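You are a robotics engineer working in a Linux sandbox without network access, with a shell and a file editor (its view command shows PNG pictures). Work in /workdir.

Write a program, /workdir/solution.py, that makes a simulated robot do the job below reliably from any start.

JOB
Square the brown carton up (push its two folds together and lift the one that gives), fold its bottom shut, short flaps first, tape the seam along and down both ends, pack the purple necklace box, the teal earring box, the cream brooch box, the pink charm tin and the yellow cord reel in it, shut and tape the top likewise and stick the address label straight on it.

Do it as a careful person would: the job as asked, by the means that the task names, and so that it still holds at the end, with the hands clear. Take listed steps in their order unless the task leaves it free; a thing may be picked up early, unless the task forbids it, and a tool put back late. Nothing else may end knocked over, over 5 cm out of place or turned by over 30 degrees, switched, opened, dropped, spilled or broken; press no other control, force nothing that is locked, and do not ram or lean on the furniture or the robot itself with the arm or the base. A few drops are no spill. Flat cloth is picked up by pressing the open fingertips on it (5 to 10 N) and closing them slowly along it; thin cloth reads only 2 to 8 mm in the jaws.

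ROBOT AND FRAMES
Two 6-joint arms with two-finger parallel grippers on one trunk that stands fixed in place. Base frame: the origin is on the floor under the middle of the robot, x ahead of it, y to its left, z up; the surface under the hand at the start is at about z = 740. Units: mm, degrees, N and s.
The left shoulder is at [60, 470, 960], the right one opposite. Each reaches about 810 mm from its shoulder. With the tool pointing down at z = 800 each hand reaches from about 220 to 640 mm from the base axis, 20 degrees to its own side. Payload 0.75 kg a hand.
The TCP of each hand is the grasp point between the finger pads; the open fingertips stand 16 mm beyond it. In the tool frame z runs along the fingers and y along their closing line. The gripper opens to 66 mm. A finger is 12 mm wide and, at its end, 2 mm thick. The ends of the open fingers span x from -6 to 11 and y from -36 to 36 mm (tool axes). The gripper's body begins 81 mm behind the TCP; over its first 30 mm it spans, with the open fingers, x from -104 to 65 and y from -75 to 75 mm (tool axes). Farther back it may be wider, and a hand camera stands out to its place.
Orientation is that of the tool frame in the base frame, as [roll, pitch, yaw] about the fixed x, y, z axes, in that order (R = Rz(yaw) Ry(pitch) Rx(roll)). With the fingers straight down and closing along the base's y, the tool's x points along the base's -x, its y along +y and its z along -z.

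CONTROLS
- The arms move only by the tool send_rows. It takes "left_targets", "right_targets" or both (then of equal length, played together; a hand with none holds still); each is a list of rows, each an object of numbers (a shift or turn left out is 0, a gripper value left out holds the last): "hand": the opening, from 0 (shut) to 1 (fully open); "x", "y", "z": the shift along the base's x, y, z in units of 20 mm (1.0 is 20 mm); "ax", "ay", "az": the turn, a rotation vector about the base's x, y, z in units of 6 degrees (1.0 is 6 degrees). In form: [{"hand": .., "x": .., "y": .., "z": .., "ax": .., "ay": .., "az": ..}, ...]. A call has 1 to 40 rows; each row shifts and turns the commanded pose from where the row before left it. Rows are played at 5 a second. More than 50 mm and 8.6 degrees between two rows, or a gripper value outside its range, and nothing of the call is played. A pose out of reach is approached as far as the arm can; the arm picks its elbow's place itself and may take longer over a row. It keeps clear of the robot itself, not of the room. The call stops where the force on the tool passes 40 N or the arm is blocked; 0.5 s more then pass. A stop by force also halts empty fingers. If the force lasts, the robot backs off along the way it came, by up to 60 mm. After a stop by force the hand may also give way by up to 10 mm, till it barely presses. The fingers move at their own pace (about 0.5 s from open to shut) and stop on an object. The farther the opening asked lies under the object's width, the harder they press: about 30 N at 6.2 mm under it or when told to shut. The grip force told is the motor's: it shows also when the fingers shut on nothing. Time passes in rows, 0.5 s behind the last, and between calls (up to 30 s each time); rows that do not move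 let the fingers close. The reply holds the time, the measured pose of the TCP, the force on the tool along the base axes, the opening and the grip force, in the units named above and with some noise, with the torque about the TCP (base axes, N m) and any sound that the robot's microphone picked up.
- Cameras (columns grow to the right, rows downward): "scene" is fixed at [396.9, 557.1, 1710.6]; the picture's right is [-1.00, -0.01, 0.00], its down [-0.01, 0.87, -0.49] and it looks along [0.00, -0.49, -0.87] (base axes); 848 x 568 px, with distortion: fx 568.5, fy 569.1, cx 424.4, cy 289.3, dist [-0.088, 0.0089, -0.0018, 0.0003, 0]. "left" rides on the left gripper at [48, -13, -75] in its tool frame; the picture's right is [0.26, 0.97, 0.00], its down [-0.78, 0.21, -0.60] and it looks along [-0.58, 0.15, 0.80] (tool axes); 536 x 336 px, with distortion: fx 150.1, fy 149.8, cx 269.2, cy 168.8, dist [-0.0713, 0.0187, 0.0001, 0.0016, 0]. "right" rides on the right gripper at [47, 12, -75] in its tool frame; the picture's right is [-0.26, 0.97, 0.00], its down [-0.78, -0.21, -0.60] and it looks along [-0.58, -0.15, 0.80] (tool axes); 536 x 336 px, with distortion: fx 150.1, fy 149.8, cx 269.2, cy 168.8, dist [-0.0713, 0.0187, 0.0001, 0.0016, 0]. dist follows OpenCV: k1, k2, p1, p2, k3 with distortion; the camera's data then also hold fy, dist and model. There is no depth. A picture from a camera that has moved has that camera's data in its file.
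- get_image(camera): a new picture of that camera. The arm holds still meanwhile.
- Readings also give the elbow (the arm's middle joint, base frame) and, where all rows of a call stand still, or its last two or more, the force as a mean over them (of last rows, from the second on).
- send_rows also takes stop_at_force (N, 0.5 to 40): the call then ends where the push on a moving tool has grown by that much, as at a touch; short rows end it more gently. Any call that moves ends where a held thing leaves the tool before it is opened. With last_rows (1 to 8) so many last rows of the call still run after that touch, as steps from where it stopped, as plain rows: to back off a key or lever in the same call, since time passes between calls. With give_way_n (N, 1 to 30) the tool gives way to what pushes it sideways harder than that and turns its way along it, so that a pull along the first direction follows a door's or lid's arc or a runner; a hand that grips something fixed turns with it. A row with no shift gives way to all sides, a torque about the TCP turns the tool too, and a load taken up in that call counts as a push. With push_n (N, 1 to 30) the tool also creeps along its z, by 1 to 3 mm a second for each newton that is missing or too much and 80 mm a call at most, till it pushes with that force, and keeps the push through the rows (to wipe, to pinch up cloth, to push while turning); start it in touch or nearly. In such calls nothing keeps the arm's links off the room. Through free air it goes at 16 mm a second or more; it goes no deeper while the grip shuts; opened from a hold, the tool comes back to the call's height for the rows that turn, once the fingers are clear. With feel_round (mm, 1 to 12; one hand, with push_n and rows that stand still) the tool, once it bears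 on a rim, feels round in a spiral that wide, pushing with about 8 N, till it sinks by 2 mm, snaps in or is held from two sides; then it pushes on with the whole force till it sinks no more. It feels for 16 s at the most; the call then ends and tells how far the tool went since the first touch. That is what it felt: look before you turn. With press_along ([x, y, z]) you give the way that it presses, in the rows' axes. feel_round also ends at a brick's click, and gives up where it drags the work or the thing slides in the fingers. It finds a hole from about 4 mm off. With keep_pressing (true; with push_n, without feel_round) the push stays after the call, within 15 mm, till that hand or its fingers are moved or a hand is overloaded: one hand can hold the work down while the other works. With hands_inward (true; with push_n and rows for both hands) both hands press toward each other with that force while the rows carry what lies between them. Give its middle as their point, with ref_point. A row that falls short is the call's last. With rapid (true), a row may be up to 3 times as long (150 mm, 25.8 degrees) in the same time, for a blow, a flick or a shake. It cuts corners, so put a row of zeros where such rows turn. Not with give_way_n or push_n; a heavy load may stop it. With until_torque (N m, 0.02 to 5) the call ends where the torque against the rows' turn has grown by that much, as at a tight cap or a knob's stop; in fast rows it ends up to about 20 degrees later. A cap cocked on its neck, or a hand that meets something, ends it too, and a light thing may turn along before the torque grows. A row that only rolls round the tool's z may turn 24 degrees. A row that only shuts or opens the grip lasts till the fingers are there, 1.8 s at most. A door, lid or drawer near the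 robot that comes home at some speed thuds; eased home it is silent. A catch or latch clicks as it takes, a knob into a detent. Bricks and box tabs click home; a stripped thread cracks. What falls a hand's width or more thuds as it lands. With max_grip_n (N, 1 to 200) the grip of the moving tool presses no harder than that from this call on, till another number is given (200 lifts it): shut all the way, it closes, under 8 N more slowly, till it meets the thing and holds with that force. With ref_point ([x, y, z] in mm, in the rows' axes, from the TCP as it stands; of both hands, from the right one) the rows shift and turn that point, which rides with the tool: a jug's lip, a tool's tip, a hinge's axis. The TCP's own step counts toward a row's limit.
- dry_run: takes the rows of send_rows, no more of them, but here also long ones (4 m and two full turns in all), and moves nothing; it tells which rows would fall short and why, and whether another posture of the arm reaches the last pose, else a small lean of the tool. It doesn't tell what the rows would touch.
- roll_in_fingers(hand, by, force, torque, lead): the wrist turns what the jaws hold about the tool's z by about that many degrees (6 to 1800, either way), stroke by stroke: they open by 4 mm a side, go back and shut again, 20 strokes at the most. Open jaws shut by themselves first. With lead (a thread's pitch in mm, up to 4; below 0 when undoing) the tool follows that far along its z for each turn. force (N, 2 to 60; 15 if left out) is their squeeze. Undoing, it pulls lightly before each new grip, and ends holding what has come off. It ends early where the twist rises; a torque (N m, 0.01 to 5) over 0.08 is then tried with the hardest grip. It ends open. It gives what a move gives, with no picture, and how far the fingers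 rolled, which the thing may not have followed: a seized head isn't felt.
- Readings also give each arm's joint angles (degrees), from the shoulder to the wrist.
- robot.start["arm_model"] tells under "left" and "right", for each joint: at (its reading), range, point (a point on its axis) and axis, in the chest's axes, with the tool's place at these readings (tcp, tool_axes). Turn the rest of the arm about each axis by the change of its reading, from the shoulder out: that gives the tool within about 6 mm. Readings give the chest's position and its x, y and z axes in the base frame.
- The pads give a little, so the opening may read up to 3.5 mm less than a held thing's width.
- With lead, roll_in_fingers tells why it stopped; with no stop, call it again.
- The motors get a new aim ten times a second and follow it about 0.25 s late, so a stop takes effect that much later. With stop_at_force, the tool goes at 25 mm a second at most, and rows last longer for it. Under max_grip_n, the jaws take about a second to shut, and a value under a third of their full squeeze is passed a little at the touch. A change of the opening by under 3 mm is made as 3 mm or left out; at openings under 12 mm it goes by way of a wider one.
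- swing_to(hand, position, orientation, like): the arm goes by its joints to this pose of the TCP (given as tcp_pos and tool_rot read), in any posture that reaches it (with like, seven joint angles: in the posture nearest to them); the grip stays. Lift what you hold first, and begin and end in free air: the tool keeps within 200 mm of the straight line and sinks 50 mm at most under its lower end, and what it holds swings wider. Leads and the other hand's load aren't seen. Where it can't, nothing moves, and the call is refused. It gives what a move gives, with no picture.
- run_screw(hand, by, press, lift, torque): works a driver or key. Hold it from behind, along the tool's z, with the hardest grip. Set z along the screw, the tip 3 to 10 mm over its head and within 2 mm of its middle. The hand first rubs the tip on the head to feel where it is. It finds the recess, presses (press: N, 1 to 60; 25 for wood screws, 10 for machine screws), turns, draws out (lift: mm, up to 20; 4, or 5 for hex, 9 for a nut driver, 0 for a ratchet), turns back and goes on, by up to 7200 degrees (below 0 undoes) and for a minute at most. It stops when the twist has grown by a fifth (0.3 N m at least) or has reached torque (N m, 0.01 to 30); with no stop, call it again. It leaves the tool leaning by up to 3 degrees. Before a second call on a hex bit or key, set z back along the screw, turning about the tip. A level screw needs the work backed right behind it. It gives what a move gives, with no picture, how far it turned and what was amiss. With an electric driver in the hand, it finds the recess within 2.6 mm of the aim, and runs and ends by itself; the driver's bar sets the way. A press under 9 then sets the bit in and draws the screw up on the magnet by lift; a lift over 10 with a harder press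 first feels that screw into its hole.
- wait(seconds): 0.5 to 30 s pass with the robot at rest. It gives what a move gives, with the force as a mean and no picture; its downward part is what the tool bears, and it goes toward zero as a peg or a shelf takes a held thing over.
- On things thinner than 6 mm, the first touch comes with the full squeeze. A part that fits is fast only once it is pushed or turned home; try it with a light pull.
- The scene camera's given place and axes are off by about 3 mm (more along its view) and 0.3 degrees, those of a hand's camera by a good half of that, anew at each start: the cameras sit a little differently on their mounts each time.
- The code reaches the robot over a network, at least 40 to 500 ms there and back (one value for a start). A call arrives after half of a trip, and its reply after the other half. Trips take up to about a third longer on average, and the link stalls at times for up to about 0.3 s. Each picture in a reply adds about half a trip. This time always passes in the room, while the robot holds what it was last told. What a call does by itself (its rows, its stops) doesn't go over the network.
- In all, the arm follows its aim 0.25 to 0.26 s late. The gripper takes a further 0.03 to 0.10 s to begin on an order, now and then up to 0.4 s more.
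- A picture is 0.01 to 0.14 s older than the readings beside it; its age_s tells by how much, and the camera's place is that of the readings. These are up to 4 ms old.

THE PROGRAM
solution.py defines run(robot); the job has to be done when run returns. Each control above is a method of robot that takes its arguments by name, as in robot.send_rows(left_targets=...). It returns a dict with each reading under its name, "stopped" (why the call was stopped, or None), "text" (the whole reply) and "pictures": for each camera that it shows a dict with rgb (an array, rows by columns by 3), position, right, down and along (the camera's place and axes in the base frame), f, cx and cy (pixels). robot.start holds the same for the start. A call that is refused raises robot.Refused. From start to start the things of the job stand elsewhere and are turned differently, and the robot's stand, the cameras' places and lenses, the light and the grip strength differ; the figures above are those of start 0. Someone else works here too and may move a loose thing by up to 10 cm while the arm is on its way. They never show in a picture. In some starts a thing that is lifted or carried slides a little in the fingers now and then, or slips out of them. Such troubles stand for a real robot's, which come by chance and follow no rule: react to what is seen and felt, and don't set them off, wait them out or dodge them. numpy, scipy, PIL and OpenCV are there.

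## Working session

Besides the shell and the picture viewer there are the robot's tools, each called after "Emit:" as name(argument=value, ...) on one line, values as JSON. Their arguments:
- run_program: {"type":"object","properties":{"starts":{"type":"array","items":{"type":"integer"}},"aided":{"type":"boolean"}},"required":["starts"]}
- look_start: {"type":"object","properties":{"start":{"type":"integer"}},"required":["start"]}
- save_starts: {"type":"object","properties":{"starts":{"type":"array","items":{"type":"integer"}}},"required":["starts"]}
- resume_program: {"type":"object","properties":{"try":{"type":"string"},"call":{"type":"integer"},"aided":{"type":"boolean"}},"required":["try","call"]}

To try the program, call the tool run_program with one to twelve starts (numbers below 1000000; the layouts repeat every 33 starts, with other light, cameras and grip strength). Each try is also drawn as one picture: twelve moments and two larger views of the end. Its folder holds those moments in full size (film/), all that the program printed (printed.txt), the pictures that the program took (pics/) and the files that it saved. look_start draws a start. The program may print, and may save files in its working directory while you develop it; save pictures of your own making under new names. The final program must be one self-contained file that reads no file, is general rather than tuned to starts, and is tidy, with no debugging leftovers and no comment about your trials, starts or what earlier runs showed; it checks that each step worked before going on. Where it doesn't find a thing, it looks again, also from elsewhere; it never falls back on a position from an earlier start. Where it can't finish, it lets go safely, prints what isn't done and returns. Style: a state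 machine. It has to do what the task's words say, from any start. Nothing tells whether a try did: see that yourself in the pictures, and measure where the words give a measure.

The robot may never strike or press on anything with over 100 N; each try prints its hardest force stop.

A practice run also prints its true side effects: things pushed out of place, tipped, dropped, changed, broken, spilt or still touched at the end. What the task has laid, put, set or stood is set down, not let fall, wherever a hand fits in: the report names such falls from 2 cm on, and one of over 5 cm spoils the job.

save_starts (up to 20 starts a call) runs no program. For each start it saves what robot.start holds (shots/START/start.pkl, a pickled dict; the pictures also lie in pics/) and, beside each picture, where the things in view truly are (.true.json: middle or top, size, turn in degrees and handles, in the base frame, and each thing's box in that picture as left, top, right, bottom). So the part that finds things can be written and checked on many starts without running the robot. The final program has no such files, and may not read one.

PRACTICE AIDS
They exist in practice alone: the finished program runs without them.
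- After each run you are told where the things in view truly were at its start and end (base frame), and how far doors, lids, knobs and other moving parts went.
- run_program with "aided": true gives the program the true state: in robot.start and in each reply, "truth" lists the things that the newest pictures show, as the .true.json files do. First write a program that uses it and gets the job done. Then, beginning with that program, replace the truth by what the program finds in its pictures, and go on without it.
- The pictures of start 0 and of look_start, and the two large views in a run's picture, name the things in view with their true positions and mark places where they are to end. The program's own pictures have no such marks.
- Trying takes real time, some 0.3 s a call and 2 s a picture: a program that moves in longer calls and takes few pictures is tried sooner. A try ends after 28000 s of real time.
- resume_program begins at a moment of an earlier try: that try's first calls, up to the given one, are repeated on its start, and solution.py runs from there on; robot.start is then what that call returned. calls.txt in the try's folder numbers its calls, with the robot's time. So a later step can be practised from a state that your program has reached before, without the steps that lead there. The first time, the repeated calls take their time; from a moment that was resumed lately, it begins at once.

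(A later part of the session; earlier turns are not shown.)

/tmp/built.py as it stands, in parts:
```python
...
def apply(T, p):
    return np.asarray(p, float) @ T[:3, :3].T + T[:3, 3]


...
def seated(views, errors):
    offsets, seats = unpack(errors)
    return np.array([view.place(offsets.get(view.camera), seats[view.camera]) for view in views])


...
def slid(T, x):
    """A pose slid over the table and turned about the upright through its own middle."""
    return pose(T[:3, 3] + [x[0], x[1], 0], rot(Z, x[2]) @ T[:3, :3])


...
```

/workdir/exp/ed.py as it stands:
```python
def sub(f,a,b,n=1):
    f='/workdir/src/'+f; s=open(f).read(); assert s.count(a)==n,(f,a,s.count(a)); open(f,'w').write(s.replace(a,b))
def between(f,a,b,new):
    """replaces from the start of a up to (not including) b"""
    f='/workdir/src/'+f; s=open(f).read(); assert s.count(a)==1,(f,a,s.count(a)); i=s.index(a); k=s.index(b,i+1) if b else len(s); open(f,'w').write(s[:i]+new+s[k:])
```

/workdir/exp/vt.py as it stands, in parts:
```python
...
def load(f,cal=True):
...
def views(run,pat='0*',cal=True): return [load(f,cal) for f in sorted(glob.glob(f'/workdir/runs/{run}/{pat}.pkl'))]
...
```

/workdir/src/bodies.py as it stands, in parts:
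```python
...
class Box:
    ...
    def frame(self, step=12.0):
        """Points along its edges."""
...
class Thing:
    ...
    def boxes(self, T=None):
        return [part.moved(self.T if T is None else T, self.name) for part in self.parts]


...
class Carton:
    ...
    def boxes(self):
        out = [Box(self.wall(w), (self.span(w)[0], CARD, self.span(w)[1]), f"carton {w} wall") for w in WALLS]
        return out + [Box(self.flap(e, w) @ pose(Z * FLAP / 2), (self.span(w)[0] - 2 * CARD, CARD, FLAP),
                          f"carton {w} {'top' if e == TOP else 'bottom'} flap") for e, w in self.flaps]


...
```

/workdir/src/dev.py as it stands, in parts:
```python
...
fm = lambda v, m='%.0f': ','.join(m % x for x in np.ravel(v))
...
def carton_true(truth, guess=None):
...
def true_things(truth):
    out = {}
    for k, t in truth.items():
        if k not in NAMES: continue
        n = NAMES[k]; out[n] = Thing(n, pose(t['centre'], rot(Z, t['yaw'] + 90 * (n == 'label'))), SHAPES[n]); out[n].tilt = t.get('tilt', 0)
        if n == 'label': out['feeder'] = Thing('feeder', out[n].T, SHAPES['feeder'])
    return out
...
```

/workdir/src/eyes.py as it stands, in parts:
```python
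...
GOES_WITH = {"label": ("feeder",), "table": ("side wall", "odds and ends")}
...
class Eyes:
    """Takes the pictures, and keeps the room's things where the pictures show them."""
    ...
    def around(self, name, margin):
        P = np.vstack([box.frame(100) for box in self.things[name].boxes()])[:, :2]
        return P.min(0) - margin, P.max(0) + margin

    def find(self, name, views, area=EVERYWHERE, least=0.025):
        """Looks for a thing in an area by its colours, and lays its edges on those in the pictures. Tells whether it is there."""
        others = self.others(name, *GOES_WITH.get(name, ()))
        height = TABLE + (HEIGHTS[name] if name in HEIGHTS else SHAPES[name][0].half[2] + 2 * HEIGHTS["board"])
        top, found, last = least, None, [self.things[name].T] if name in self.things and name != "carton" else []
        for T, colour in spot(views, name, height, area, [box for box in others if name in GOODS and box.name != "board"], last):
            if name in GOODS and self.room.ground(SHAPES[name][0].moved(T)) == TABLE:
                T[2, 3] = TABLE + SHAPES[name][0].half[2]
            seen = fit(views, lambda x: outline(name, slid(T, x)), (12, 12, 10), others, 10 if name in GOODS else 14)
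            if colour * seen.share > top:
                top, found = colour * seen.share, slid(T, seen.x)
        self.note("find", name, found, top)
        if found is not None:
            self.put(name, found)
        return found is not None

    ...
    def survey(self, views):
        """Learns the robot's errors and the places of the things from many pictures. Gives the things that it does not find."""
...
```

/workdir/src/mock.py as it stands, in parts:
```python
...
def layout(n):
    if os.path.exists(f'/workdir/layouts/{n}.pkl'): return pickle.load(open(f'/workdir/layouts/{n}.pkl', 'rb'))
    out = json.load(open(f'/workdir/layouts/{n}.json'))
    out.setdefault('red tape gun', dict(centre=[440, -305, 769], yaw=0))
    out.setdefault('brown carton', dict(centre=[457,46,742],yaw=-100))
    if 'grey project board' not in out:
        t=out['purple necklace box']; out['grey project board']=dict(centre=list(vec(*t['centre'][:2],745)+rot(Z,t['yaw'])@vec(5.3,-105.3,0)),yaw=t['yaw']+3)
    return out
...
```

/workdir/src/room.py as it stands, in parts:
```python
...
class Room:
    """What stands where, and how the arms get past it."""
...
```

```bash
cd /workdir/exp; cat > w2.py <<'E'
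"""offline survey on saved dev runs: prints for each thing the score of the right candidate and of the best wrong one"""
from vt import *
import eyes; from eyes import *
class H:
    def __init__(s,arm): s.arm=arm; s.room=Room(arm)
def setup(run):
    D={c:pickle.load(open(glob.glob(f'/workdir/runs/{run}/004[678]{c[0]}_check.pkl')[0],'rb')) for c in ('left','right','scene')}
    e=np.r_[D['left']['arm']['left'].offsets,D['left']['arm']['right'].offsets,D['left']['error'],D['right']['error'],D['scene']['error']]
    V=views(run,'00[0-4]*survey',cal=False)
    for v,T in zip(V,seated(V,e)): v.T=T
    eyes.calibrate=lambda V:e
    truth=json.load(open(f'/workdir/runs/{run}/layout.json')); th=true_things(truth); th['carton']=carton_true(truth)
    return V,Eyes(H(V[0].d['arm'])),th
if __name__=='__main__':
  for run in sys.argv[1:]:
    V,E,th=setup(run); log=[]; C=[]; sp,ft=spot,fit
    def spot2(*a,**k):
        out=sp(*a,**k); C[:]=[[T,c] for T,c in out]; C.append(0); return out
    def fit2(*a,**k):
        r=ft(*a,**k)
        if C and C[-1]<len(C)-1: C[C[-1]]+=[r]; C[-1]+=1
        return r
    eyes.spot,eyes.fit=spot2,fit2
    def note(kind,*a):
        if kind!='find': return
        n=a[0]; good,bad=[(0,0,0)],[(0,0,0,'')]
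        for T,c,r in C[:-1]:
            P=slid(T,r.x); d=np.linalg.norm((P-th[n].T)[:2,3])
            (good if d<20 else bad).append((c*r.share,c,r.share)+((fm(P[:2,3]),) if d>=20 else ()))
        g,b=max(good),max(bad)
        log.append(f'{n[:4]} {g[1]:.2f}*{g[2]:.2f}'+(f' <{b[1]:.2f}*{b[2]:.2f}@{b[3]}>' if b[0]>0.4*g[0] else '')+('!!!' if b[0]>=g[0] else ''))
    E.note=note
    m=E.survey(V); print(run,m or '',' | '.join(log),flush=True)
E
R=$(cd ../runs; for d in 1*; do [ -f $d/things.pkl ] && [ -f $d/0046s_check.pkl ] && echo $d; done); time (echo $R | tr ' ' '\n' | OMP_NUM_THREADS=1 timeout 570 xargs -P2 -n 23 python3 w2.py > /tmp/w2.txt 2>&1); sort /tmp/w2.txt
```

```text
104_start12  gun 0.55*0.34 | labe 0.77*0.45 | cart 0.64*0.19 | boar 0.40*0.26 | neck 0.69*0.26 | earr 0.76*0.29 | broo 0.81*0.24 | char 0.74*0.21 | cord 0.52*0.44
104_start13  gun 0.52*0.36 | labe 0.67*0.42 | cart 0.54*0.16 | boar 0.38*0.16 | neck 0.69*0.17 | earr 0.72*0.20 | broo 0.69*0.19 | char 0.61*0.16 | cord 0.48*0.32
104_start14  gun 0.54*0.34 | labe 0.74*0.37 | cart 0.53*0.20 | boar 0.39*0.28 | neck 0.64*0.30 | earr 0.73*0.30 | broo 0.75*0.29 | char 0.70*0.22 | cord 0.49*0.45
104_start15  gun 0.46*0.22 | labe 0.68*0.28 | cart 0.64*0.14 | boar 0.36*0.15 <0.23*0.10@402,415> | neck 0.69*0.22 | earr 0.69*0.22 | broo 0.68*0.23 | char 0.71*0.17 | cord 0.60*0.30
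104_start16  gun 0.56*0.38 | labe 0.68*0.45 | cart 0.65*0.19 | boar 0.39*0.24 | neck 0.68*0.31 | earr 0.76*0.29 | broo 0.64*0.28 | char 0.66*0.20 | cord 0.48*0.36
104_start17  gun 0.51*0.43 | labe 0.75*0.52 | cart 0.48*0.22 | boar 0.38*0.22 | neck 0.67*0.28 | earr 0.66*0.39 | broo 0.78*0.33 | char 0.68*0.23 | cord 0.35*0.46
104_start18  gun 0.49*0.35 | labe 0.73*0.32 | cart 0.42*0.19 | boar 0.34*0.22 | neck 0.59*0.27 | earr 0.66*0.35 | broo 0.76*0.27 | char 0.75*0.24 | cord 0.46*0.46
104_start19  gun 0.53*0.41 | labe 0.77*0.45 | cart 0.49*0.21 | boar 0.37*0.24 <0.23*0.21@273,-569> | neck 0.65*0.34 | earr 0.73*0.39 | broo 0.80*0.36 | char 0.70*0.23 | cord 0.44*0.47
104_start20  gun 0.55*0.41 | labe 0.68*0.46 | cart 0.58*0.19 | boar 0.41*0.19 | neck 0.70*0.29 | earr 0.74*0.27 | broo 0.70*0.28 | char 0.62*0.18 | cord 0.52*0.37
104_start21  gun 0.50*0.45 | labe 0.75*0.55 | cart 0.48*0.20 | boar 0.35*0.18 | neck 0.59*0.25 | earr 0.59*0.29 | broo 0.44*0.28 | char 0.70*0.18 | cord 0.40*0.29
104_start22  gun 0.55*0.42 | labe 0.70*0.38 | cart 0.65*0.21 | boar 0.37*0.20 <0.30*0.11@333,-631> | neck 0.74*0.37 | earr 0.75*0.30 | broo 0.77*0.33 | char 0.66*0.20 | cord 0.48*0.39
104_start23  gun 0.49*0.41 | labe 0.77*0.46 | cart 0.63*0.19 | boar 0.41*0.28 | neck 0.68*0.38 | earr 0.78*0.38 | broo 0.73*0.35 | char 0.70*0.23 | cord 0.48*0.41
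107_start1  gun 0.63*0.32 | labe 0.77*0.41 | cart 0.62*0.19 | boar 0.42*0.26 | neck 0.73*0.19 | earr 0.75*0.20 | broo 0.76*0.17 | char 0.70*0.18 | cord 0.55*0.36
107_start11  gun 0.51*0.35 | labe 0.69*0.41 | cart 0.62*0.20 | boar 0.33*0.23 | neck 0.67*0.34 | earr 0.73*0.40 | broo 0.75*0.31 | char 0.70*0.26 | cord 0.57*0.48
107_start13  gun 0.52*0.37 | labe 0.68*0.42 | cart 0.54*0.17 | boar 0.38*0.16 | neck 0.69*0.19 | earr 0.72*0.22 | broo 0.69*0.21 | char 0.60*0.16 | cord 0.49*0.32
107_start25  gun 0.57*0.44 | labe 0.72*0.55 | cart 0.64*0.19 | boar 0.35*0.23 | neck 0.71*0.30 | earr 0.77*0.35 | broo 0.79*0.35 | char 0.63*0.26 | cord 0.66*0.50
107_start26  gun 0.56*0.39 | labe 0.75*0.47 | cart 0.60*0.21 | boar 0.38*0.28 | neck 0.70*0.29 | earr 0.75*0.38 | broo 0.78*0.38 | char 0.67*0.24 | cord 0.56*0.46
107_start27  gun 0.56*0.34 | labe 0.69*0.35 | cart 0.59*0.17 | boar 0.37*0.21 | neck 0.67*0.20 | earr 0.74*0.30 | broo 0.66*0.30 | char 0.67*0.19 | cord 0.56*0.39
107_start28  gun 0.54*0.31 | labe 0.66*0.33 | cart 0.68*0.22 | boar 0.39*0.28 | neck 0.68*0.28 | earr 0.80*0.36 | broo 0.81*0.36 | char 0.74*0.23 | cord 0.58*0.44
107_start29  gun 0.53*0.41 | labe 0.68*0.52 | cart 0.61*0.20 | boar 0.39*0.22 | neck 0.66*0.29 | earr 0.75*0.37 | broo 0.74*0.34 | char 0.78*0.23 | cord 0.58*0.40
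107_start30  gun 0.46*0.40 | labe 0.74*0.49 | cart 0.59*0.18 | boar 0.34*0.21 | neck 0.67*0.29 | earr 0.71*0.33 | broo 0.78*0.34 | char 0.70*0.24 | cord 0.44*0.40
107_start31  gun 0.48*0.41 | labe 0.72*0.40 | cart 0.60*0.22 | boar 0.39*0.25 | neck 0.69*0.32 | earr 0.78*0.39 | broo 0.72*0.33 | char 0.68*0.23 | cord 0.48*0.51
108_start33  gun 0.51*0.38 | labe 0.71*0.47 | cart 0.63*0.19 | boar 0.37*0.17 | neck 0.68*0.27 | earr 0.74*0.32 | broo 0.74*0.29 | char 0.62*0.20 | cord 0.50*0.30
108_start35  gun 0.50*0.24 | labe 0.67*0.34 | cart 0.64*0.19 | boar 0.36*0.24 <0.27*0.15@334,-612> | neck 0.66*0.33 | earr 0.75*0.31 | broo 0.68*0.35 | char 0.62*0.19 | cord 0.54*0.46
108_start36  gun 0.45*0.33 | labe 0.75*0.36 | cart 0.54*0.19 | boar 0.39*0.16 | neck 0.63*0.26 | earr 0.66*0.27 | broo 0.77*0.24 | char 0.77*0.17 | cord 0.56*0.29
108_start37  gun 0.61*0.26 | labe 0.73*0.29 | cart 0.60*0.18 | boar 0.37*0.25 <0.44*0.17@207,-588> | neck 0.61*0.22 | earr 0.74*0.31 | broo 0.57*0.34 | char 0.73*0.19 | cord 0.58*0.46
108_start38  gun 0.57*0.40 | labe 0.69*0.48 | cart 0.67*0.21 | boar 0.39*0.25 | neck 0.73*0.36 | earr 0.77*0.30 | broo 0.80*0.31 | char 0.73*0.21 | cord 0.48*0.38
108_start39  gun 0.55*0.36 | labe 0.64*0.37 | cart 0.56*0.16 | boar 0.34*0.16 | neck 0.68*0.29 | earr 0.74*0.26 | broo 0.55*0.30 | char 0.65*0.16 | cord 0.47*0.33
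108_start40  gun 0.56*0.36 | labe 0.60*0.45 | cart 0.62*0.18 | boar 0.39*0.16 | neck 0.69*0.29 | earr 0.73*0.26 | broo 0.76*0.32 | char 0.67*0.18 | cord 0.57*0.35
108_start41  gun 0.52*0.33 | labe 0.70*0.41 | cart 0.59*0.18 | boar 0.39*0.24 | neck 0.67*0.23 | earr 0.74*0.32 | broo 0.75*0.25 | char 0.73*0.24 | cord 0.57*0.42
108_start43  gun 0.58*0.34 | labe 0.71*0.42 | cart 0.64*0.20 | boar 0.39*0.25 <0.26*0.19@295,-564> | neck 0.72*0.36 | earr 0.76*0.35 | broo 0.69*0.34 | char 0.69*0.21 | cord 0.56*0.36
108_start46  gun 0.60*0.38 | labe 0.68*0.32 | cart 0.58*0.18 | boar 0.41*0.18 | neck 0.69*0.17 | earr 0.71*0.18 | broo 0.71*0.21 | char 0.61*0.15 | cord 0.51*0.28
108_start60  gun 0.52*0.32 | labe 0.71*0.30 | cart 0.58*0.20 | boar 0.38*0.20 | neck 0.69*0.20 | earr 0.71*0.33 | broo 0.65*0.29 | char 0.70*0.20 | cord 0.53*0.41
108_start65  gun 0.49*0.40 | labe 0.67*0.41 | cart 0.56*0.19 | boar 0.34*0.20 | neck 0.70*0.25 | earr 0.76*0.31 | broo 0.71*0.25 | char 0.63*0.17 | cord 0.60*0.46
118_start66  gun 0.47*0.42 | labe 0.78*0.51 | cart 0.56*0.19 | boar 0.41*0.13 | neck 0.65*0.24 | earr 0.71*0.31 | broo 0.75*0.26 | char 0.56*0.19 | cord 0.48*0.29
118_start67  gun 0.61*0.39 | labe 0.75*0.49 | cart 0.63*0.20 | boar 0.38*0.28 | neck 0.74*0.27 | earr 0.77*0.28 | broo 0.73*0.24 | char 0.64*0.20 | cord 0.63*0.45
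118_start69  gun 0.52*0.35 | labe 0.77*0.42 | cart 0.56*0.17 | boar 0.41*0.13 | neck 0.67*0.21 | earr 0.67*0.21 | broo 0.75*0.19 | char 0.67*0.13 | cord 0.58*0.23
118_start70  gun 0.59*0.31 | labe 0.67*0.28 | cart 0.62*0.20 | boar 0.00*0.00 <0.42*0.24@207,-584>!!! | neck 0.00*0.00!!! | neck 0.60*0.18 | earr 0.00*0.00!!! | earr 0.72*0.11 | broo 0.00*0.00 <0.16*0.09@194,-713>!!! | broo 0.66*0.09 <0.56*0.09@727,-71> | char 0.00*0.00 <0.21*0.03@274,-658>!!! | char 0.58*0.06 <0.53*0.06@717,39>!!! | cord 0.00*0.00 <0.38*0.16@144,-702>!!!
118_start71  gun 0.55*0.41 | labe 0.69*0.47 | cart 0.64*0.20 | boar 0.40*0.23 | neck 0.72*0.37 | earr 0.75*0.31 | broo 0.77*0.35 | char 0.77*0.22 | cord 0.40*0.42
118_start72  gun 0.56*0.39 | labe 0.64*0.38 | cart 0.56*0.19 | boar 0.39*0.18 <0.25*0.24@289,-572> | neck 0.70*0.31 | earr 0.76*0.25 | broo 0.63*0.29 | char 0.65*0.17 | cord 0.50*0.35
118_start73  gun 0.53*0.38 | labe 0.62*0.50 | cart 0.60*0.19 | boar 0.39*0.17 | neck 0.67*0.32 | earr 0.75*0.30 | broo 0.74*0.35 | char 0.66*0.20 | cord 0.51*0.36
118_start74  gun 0.59*0.35 | labe 0.71*0.42 | cart 0.67*0.18 | boar 0.39*0.27 | neck 0.69*0.29 | earr 0.76*0.34 | broo 0.74*0.28 | char 0.65*0.23 | cord 0.68*0.45
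118_start76  gun 0.61*0.34 | labe 0.78*0.44 | cart 0.61*0.20 | boar 0.40*0.28 | neck 0.69*0.34 | earr 0.75*0.36 | broo 0.69*0.34 | char 0.71*0.25 | cord 0.58*0.38
118_start77  gun 0.51*0.37 | labe 0.70*0.45 | cart 0.59*0.20 | boar 0.34*0.21 | neck 0.70*0.32 | earr 0.75*0.33 | broo 0.79*0.33 | char 0.68*0.24 | cord 0.61*0.47
118_start86  gun 0.51*0.33 | labe 0.70*0.36 | cart 0.54*0.17 | boar 0.38*0.15 | neck 0.58*0.17 | earr 0.63*0.19 | broo 0.70*0.20 | char 0.63*0.14 | cord 0.44*0.29
118_start87  gun 0.57*0.43 | labe 0.74*0.45 | cart 0.59*0.20 | boar 0.34*0.22 | neck 0.64*0.25 | earr 0.71*0.30 | broo 0.63*0.32 | char 0.65*0.22 | cord 0.67*0.36
real	2m57.930s
user	5m34.445s
sys	0m7.158s
```

```bash
cd /workdir/src; cat > /tmp/e.py <<'E'
from ed import *
sub('eyes.py','''        """Looks for a thing in an area by its colours, and lays its edges on those in the pictures. Tells whether it is there."""
        others = self.others(name, *GOES_WITH.get(name, ()))
''','''        """Looks for a thing in an area of the table by its colours, and lays its edges on those in the pictures. Tells whether it is there."""
        others, area = self.others(name, *GOES_WITH.get(name, ())), np.clip(area, *self.around("table", 0))
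''')
E
PYTHONPATH=../exp python3 /tmp/e.py; cd ../exp; sed -i 's/if b\[0\]>0.4\*g\[0\]/if b[0]>0.25*g[0]/' w2.py
cat >> w2.py <<'E'
    Ti=inv(E.things['table'].T); print('   margins',run,' '.join(f"{n[:4]} {min((P:=apply(Ti,np.vstack([b.frame(100) for b in E.things[n].boxes()])))[:,0].min(),600-np.abs(P[:,1]).max()):.0f}" for n in ('gun','label','feeder','carton','board')),'table',fm(E.things['table'].T[:2,3]))
E
R=$(cd ../runs; for d in 1*; do [ -f $d/things.pkl ] && [ -f $d/0046s_check.pkl ] && echo $d; done); time (echo $R | tr ' ' '\n' | OMP_NUM_THREADS=1 timeout 570 xargs -P2 -n 23 python3 w2.py > /tmp/w2.txt 2>&1); sort /tmp/w2.txt | grep -v margins | grep -E '<|!!!|Error|\['; grep margins /tmp/w2.txt | sort | cut -c12- | paste - - 
```

```text
104_start13  gun 0.52*0.36 <0.31*0.16@259,-403> | labe 0.67*0.42 | cart 0.54*0.16 | boar 0.38*0.16 <0.24*0.07@485,233> | neck 0.69*0.17 | earr 0.72*0.19 | broo 0.69*0.19 | char 0.61*0.16 | cord 0.48*0.32
104_start14  gun 0.53*0.34 <0.30*0.20@259,-277> | labe 0.73*0.37 | cart 0.53*0.20 | boar 0.39*0.28 | neck 0.64*0.30 | earr 0.73*0.30 | broo 0.75*0.29 | char 0.70*0.22 | cord 0.49*0.45
104_start15  gun 0.46*0.22 <0.25*0.14@563,-233> | labe 0.69*0.28 <0.36*0.18@767,-124> | cart 0.64*0.14 | boar 0.36*0.15 <0.23*0.10@336,381> | neck 0.69*0.22 | earr 0.69*0.22 | broo 0.68*0.23 | char 0.71*0.17 | cord 0.60*0.31
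104_start16  gun 0.55*0.38 <0.32*0.20@294,-350> | labe 0.68*0.45 | cart 0.65*0.19 | boar 0.39*0.24 | neck 0.68*0.31 | earr 0.76*0.29 | broo 0.64*0.28 | char 0.66*0.20 | cord 0.48*0.36
104_start17  gun 0.51*0.43 <0.28*0.23@265,-286> | labe 0.75*0.52 | cart 0.48*0.22 <0.41*0.08@381,-486> | boar 0.38*0.22 | neck 0.67*0.29 | earr 0.66*0.39 | broo 0.78*0.33 | char 0.68*0.23 | cord 0.35*0.46
104_start18  gun 0.48*0.35 <0.28*0.20@239,-274> | labe 0.73*0.32 | cart 0.42*0.19 <0.37*0.08@325,392> | boar 0.34*0.22 | neck 0.59*0.27 | earr 0.66*0.35 | broo 0.76*0.27 | char 0.75*0.25 | cord 0.46*0.46
104_start19  gun 0.53*0.41 <0.28*0.23@296,-352> | labe 0.77*0.45 | cart 0.50*0.21 | boar 0.37*0.24 | neck 0.65*0.34 | earr 0.73*0.38 | broo 0.80*0.36 | char 0.70*0.23 | cord 0.44*0.47
104_start20  gun 0.54*0.41 <0.30*0.22@259,-323> | labe 0.69*0.46 | cart 0.58*0.19 | boar 0.41*0.19 <0.25*0.10@475,370> | neck 0.70*0.29 | earr 0.74*0.27 | broo 0.70*0.28 | char 0.62*0.17 | cord 0.52*0.38
104_start21  gun 0.50*0.45 | labe 0.76*0.55 | cart 0.48*0.20 | boar 0.35*0.18 <0.20*0.09@534,422> | neck 0.59*0.25 | earr 0.59*0.29 | broo 0.44*0.28 | char 0.70*0.18 | cord 0.40*0.29
104_start22  gun 0.55*0.42 <0.28*0.20@310,-370> | labe 0.70*0.38 | cart 0.64*0.21 | boar 0.37*0.20 | neck 0.74*0.37 | earr 0.75*0.30 | broo 0.77*0.33 | char 0.66*0.20 | cord 0.48*0.40
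104_start23  gun 0.50*0.42 <0.34*0.19@287,-345> | labe 0.77*0.46 | cart 0.63*0.19 | boar 0.41*0.28 | neck 0.68*0.38 | earr 0.78*0.38 | broo 0.73*0.35 | char 0.69*0.23 | cord 0.48*0.41
107_start11  gun 0.51*0.35 <0.29*0.20@631,-276> | labe 0.71*0.41 | cart 0.64*0.20 | boar 0.33*0.23 | neck 0.67*0.34 | earr 0.73*0.40 | broo 0.75*0.31 | char 0.70*0.25 | cord 0.57*0.48
107_start13  gun 0.53*0.37 <0.31*0.17@259,-404> | labe 0.68*0.42 | cart 0.54*0.17 | boar 0.38*0.17 <0.24*0.07@487,234> | neck 0.69*0.19 | earr 0.72*0.21 | broo 0.69*0.21 | char 0.61*0.16 | cord 0.49*0.32
107_start26  gun 0.55*0.39 <0.29*0.21@302,-330> | labe 0.75*0.47 | cart 0.60*0.21 | boar 0.38*0.28 | neck 0.70*0.29 | earr 0.75*0.38 | broo 0.78*0.38 | char 0.67*0.24 | cord 0.56*0.46
107_start27  gun 0.56*0.34 <0.29*0.19@553,-324> | labe 0.70*0.35 | cart 0.59*0.17 | boar 0.37*0.21 | neck 0.67*0.20 | earr 0.74*0.30 | broo 0.66*0.30 | char 0.67*0.20 | cord 0.56*0.39
107_start28  gun 0.54*0.31 <0.29*0.18@584,-269> | labe 0.65*0.33 | cart 0.67*0.22 | boar 0.39*0.28 <0.23*0.12@437,436> | neck 0.68*0.28 | earr 0.80*0.36 | broo 0.81*0.36 | char 0.74*0.23 | cord 0.58*0.44
107_start29  gun 0.53*0.41 <0.29*0.20@278,-326> | labe 0.70*0.52 | cart 0.61*0.20 | boar 0.39*0.22 <0.23*0.12@580,437> | neck 0.66*0.29 | earr 0.75*0.37 | broo 0.74*0.34 | char 0.78*0.23 | cord 0.58*0.39
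107_start30  gun 0.47*0.40 <0.27*0.18@315,-269> | labe 0.72*0.49 | cart 0.60*0.18 | boar 0.34*0.21 | neck 0.67*0.29 | earr 0.71*0.33 | broo 0.78*0.34 | char 0.70*0.24 | cord 0.45*0.39
107_start31  gun 0.48*0.41 <0.28*0.21@267,-318> | labe 0.73*0.41 | cart 0.60*0.22 | boar 0.39*0.24 | neck 0.69*0.32 | earr 0.78*0.39 | broo 0.72*0.33 | char 0.68*0.23 | cord 0.48*0.50
108_start33  gun 0.51*0.38 <0.30*0.21@278,-315> | labe 0.70*0.47 | cart 0.63*0.19 | boar 0.37*0.17 | neck 0.68*0.27 | earr 0.74*0.31 | broo 0.74*0.29 | char 0.62*0.20 | cord 0.50*0.30
108_start35  gun 0.50*0.24 <0.30*0.16@289,-338> | labe 0.68*0.34 | cart 0.64*0.19 | boar 0.36*0.24 | neck 0.66*0.33 | earr 0.76*0.31 | broo 0.68*0.35 | char 0.62*0.18 | cord 0.54*0.46
108_start36  gun 0.45*0.33 <0.26*0.15@302,-243> | labe 0.76*0.36 | cart 0.54*0.19 | boar 0.39*0.17 | neck 0.63*0.26 | earr 0.65*0.27 | broo 0.75*0.24 | char 0.75*0.17 | cord 0.55*0.29
108_start37  gun 0.59*0.26 | labe 0.73*0.28 <0.37*0.16@547,-495> | cart 0.60*0.18 | boar 0.37*0.24 <0.20*0.12@576,219> | neck 0.60*0.22 | earr 0.72*0.31 | broo 0.56*0.34 | char 0.72*0.19 | cord 0.58*0.46
108_start38  gun 0.57*0.40 <0.32*0.22@293,-364> | labe 0.69*0.48 | cart 0.68*0.21 | boar 0.39*0.25 | neck 0.73*0.36 | earr 0.77*0.30 | broo 0.80*0.31 | char 0.73*0.21 | cord 0.48*0.38
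108_start39  gun 0.55*0.36 | labe 0.64*0.37 | cart 0.57*0.16 | boar 0.34*0.16 <0.21*0.11@334,382> | neck 0.68*0.29 | earr 0.74*0.26 | broo 0.55*0.30 | char 0.65*0.16 | cord 0.47*0.33
108_start40  gun 0.55*0.36 | labe 0.60*0.45 | cart 0.62*0.18 | boar 0.39*0.16 <0.23*0.09@424,407> | neck 0.68*0.29 | earr 0.72*0.26 | broo 0.78*0.32 | char 0.67*0.18 | cord 0.59*0.35
108_start41  gun 0.52*0.33 <0.29*0.17@312,-327> | labe 0.69*0.41 | cart 0.59*0.18 | boar 0.39*0.24 | neck 0.67*0.23 | earr 0.74*0.31 | broo 0.75*0.24 | char 0.73*0.24 | cord 0.57*0.42
108_start43  gun 0.59*0.34 <0.32*0.17@293,-343> | labe 0.70*0.42 | cart 0.64*0.20 | boar 0.39*0.25 | neck 0.72*0.36 | earr 0.76*0.35 | broo 0.69*0.34 | char 0.69*0.21 | cord 0.55*0.36
108_start46  gun 0.60*0.38 <0.34*0.18@260,-407> | labe 0.67*0.32 | cart 0.58*0.18 | boar 0.41*0.18 | neck 0.69*0.17 | earr 0.71*0.18 | broo 0.71*0.21 | char 0.62*0.15 | cord 0.51*0.29
108_start60  gun 0.53*0.32 <0.32*0.14@327,-440> | labe 0.73*0.30 | cart 0.58*0.20 | boar 0.38*0.20 | neck 0.69*0.20 | earr 0.71*0.33 | broo 0.65*0.30 | char 0.70*0.20 | cord 0.53*0.41
108_start65  gun 0.50*0.40 <0.29*0.21@285,-290> | labe 0.66*0.41 | cart 0.56*0.19 | boar 0.34*0.20 | neck 0.70*0.25 | earr 0.76*0.32 | broo 0.71*0.25 | char 0.63*0.17 | cord 0.60*0.46
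118_start66  gun 0.47*0.42 <0.28*0.22@278,-315> | labe 0.78*0.51 | cart 0.56*0.19 | boar 0.41*0.13 <0.24*0.06@588,349> | neck 0.66*0.23 | earr 0.70*0.31 | broo 0.78*0.26 | char 0.57*0.19 | cord 0.48*0.29
118_start67  gun 0.61*0.39 <0.33*0.18@325,-346> | labe 0.75*0.49 | cart 0.63*0.20 | boar 0.38*0.28 | neck 0.74*0.27 | earr 0.77*0.28 | broo 0.73*0.24 | char 0.64*0.20 | cord 0.63*0.45
118_start71  gun 0.54*0.41 <0.31*0.24@292,-364> | labe 0.68*0.47 | cart 0.64*0.20 | boar 0.40*0.24 | neck 0.72*0.37 | earr 0.75*0.31 | broo 0.77*0.35 | char 0.77*0.22 | cord 0.40*0.42
118_start72  gun 0.56*0.39 <0.30*0.19@295,-345> | labe 0.64*0.38 | cart 0.57*0.19 | boar 0.38*0.18 <0.23*0.09@313,328> | neck 0.70*0.31 | earr 0.76*0.25 | broo 0.63*0.29 | char 0.65*0.17 | cord 0.50*0.35
118_start73  gun 0.52*0.38 | labe 0.61*0.50 | cart 0.60*0.19 | boar 0.39*0.17 <0.23*0.09@423,406> | neck 0.67*0.32 | earr 0.75*0.30 | broo 0.74*0.34 | char 0.66*0.20 | cord 0.50*0.37
118_start74  gun 0.58*0.36 <0.31*0.17@313,-328> | labe 0.70*0.42 | cart 0.68*0.19 | boar 0.39*0.27 | neck 0.69*0.29 | earr 0.76*0.34 | broo 0.74*0.28 | char 0.65*0.23 | cord 0.68*0.45
118_start76  gun 0.63*0.34 <0.37*0.15@293,-343> | labe 0.77*0.44 | cart 0.61*0.20 | boar 0.40*0.28 <0.25*0.14@368,391> | neck 0.69*0.34 | earr 0.75*0.36 | broo 0.69*0.34 | char 0.71*0.25 | cord 0.58*0.39
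118_start77  gun 0.51*0.37 <0.28*0.20@631,-274> | labe 0.70*0.45 | cart 0.61*0.19 | boar 0.34*0.21 | neck 0.70*0.32 | earr 0.74*0.33 | broo 0.79*0.33 | char 0.68*0.24 | cord 0.61*0.48
118_start86  gun 0.51*0.33 <0.31*0.17@259,-323> | labe 0.69*0.35 | cart 0.54*0.17 | boar 0.38*0.15 <0.23*0.08@473,371> | neck 0.58*0.17 | earr 0.63*0.19 | broo 0.70*0.20 | char 0.63*0.14 | cord 0.44*0.29
118_start87  gun 0.58*0.43 | labe 0.74*0.45 | cart 0.58*0.20 | boar 0.34*0.22 <0.18*0.10@533,421> | neck 0.64*0.25 | earr 0.71*0.31 | broo 0.63*0.32 | char 0.65*0.22 | cord 0.67*0.36
104_start12 gun 85 labe 66 feed 81 cart 37 boar 16 table 250,-26	104_start13 gun 34 labe 76 feed 84 cart 38 boar 62 table 245,-130
104_start14 gun 35 labe 90 feed 110 cart 35 boar 9 table 245,-24	104_start15 gun 99 labe 95 feed 113 cart 4 boar 84 table 242,-34
104_start16 gun 68 labe 23 feed 38 cart 84 boar 42 table 251,-77	104_start17 gun 35 labe 89 feed 96 cart 58 boar 16 table 251,-74
104_start18 gun 65 labe 69 feed 89 cart 32 boar 135 table 199,-27	104_start19 gun 74 labe 22 feed 36 cart 6 boar 31 table 242,-73
104_start20 gun 37 labe 79 feed 91 cart 28 boar 44 table 246,-85	104_start21 gun 62 labe 50 feed 74 cart 57 boar 2 table 248,-78
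104_start22 gun 81 labe 37 feed 56 cart -40 boar 24 table 248,-78	104_start23 gun 63 labe 51 feed 75 cart 57 boar 96 table 248,-76
107_start1 gun 95 labe 39 feed 53 cart 20 boar 6 table 252,-73	107_start11 gun 104 labe 99 feed 123 cart -8 boar 26 table 299,-25
107_start13 gun 34 labe 76 feed 84 cart 37 boar 62 table 245,-131	107_start25 gun 77 labe 51 feed 67 cart 64 boar 22 table 249,-76
107_start26 gun 74 labe 101 feed 97 cart -41 boar 20 table 249,-75	107_start27 gun 95 labe 102 feed 120 cart 44 boar 21 table 246,-128
107_start28 gun 59 labe 110 feed 124 cart 58 boar 30 table 297,-75	107_start29 gun 59 labe 103 feed 121 cart 59 boar 4 table 239,-75
107_start30 gun 88 labe 42 feed 53 cart -25 boar 48 table 249,-25	107_start31 gun 47 labe 24 feed 44 cart -21 boar 17 table 242,-25
108_start33 gun 50 labe 99 feed 121 cart 108 boar 56 table 250,-78	108_start35 gun 56 labe 25 feed 48 cart 90 boar 20 table 248,-72
108_start36 gun 74 labe 51 feed 61 cart 22 boar 53 table 251,-27	108_start37 gun 62 labe 50 feed 74 cart 58 boar 7 table 295,-125
108_start38 gun 68 labe 29 feed 41 cart 108 boar 25 table 242,-75	108_start39 gun 62 labe 6 feed 27 cart -39 boar 31 table 249,-79
108_start40 gun 27 labe 65 feed 83 cart 71 boar 23 table 239,-76	108_start41 gun 30 labe 86 feed 97 cart -0 boar 20 table 304,-24
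108_start43 gun 62 labe 51 feed 75 cart 7 boar 32 table 252,-75	108_start46 gun 34 labe 77 feed 85 cart 39 boar 50 table 246,-142
108_start60 gun 95 labe 102 feed 121 cart 44 boar 22 table 246,-130	108_start65 gun 50 labe 57 feed 80 cart -26 boar 13 table 252,-25
118_start66 gun 50 labe 99 feed 121 cart 107 boar 53 table 250,-88	118_start67 gun 95 labe 38 feed 52 cart 19 boar 7 table 253,-73
118_start69 gun 75 labe 52 feed 62 cart 23 boar 50 table 249,-28	118_start70 gun 62 labe 50 feed 74 cart 58 boar 4 table 295,-126
118_start71 gun 68 labe 28 feed 41 cart 107 boar 26 table 242,-75	118_start72 gun 62 labe 6 feed 28 cart -39 boar 29 table 249,-76
118_start73 gun 26 labe 64 feed 82 cart 71 boar 23 table 238,-76	118_start74 gun 30 labe 86 feed 98 cart -0 boar 20 table 304,-25
118_start76 gun 62 labe 50 feed 74 cart 7 boar 34 table 252,-73	118_start77 gun 104 labe 100 feed 124 cart -8 boar 28 table 299,-23
118_start86 gun 37 labe 80 feed 91 cart 29 boar 50 table 246,-78	118_start87 gun 62 labe 51 feed 75 cart 54 boar 4 table 248,-75
real	2m54.129s
user	5m27.318s
sys	0m6.600s
```

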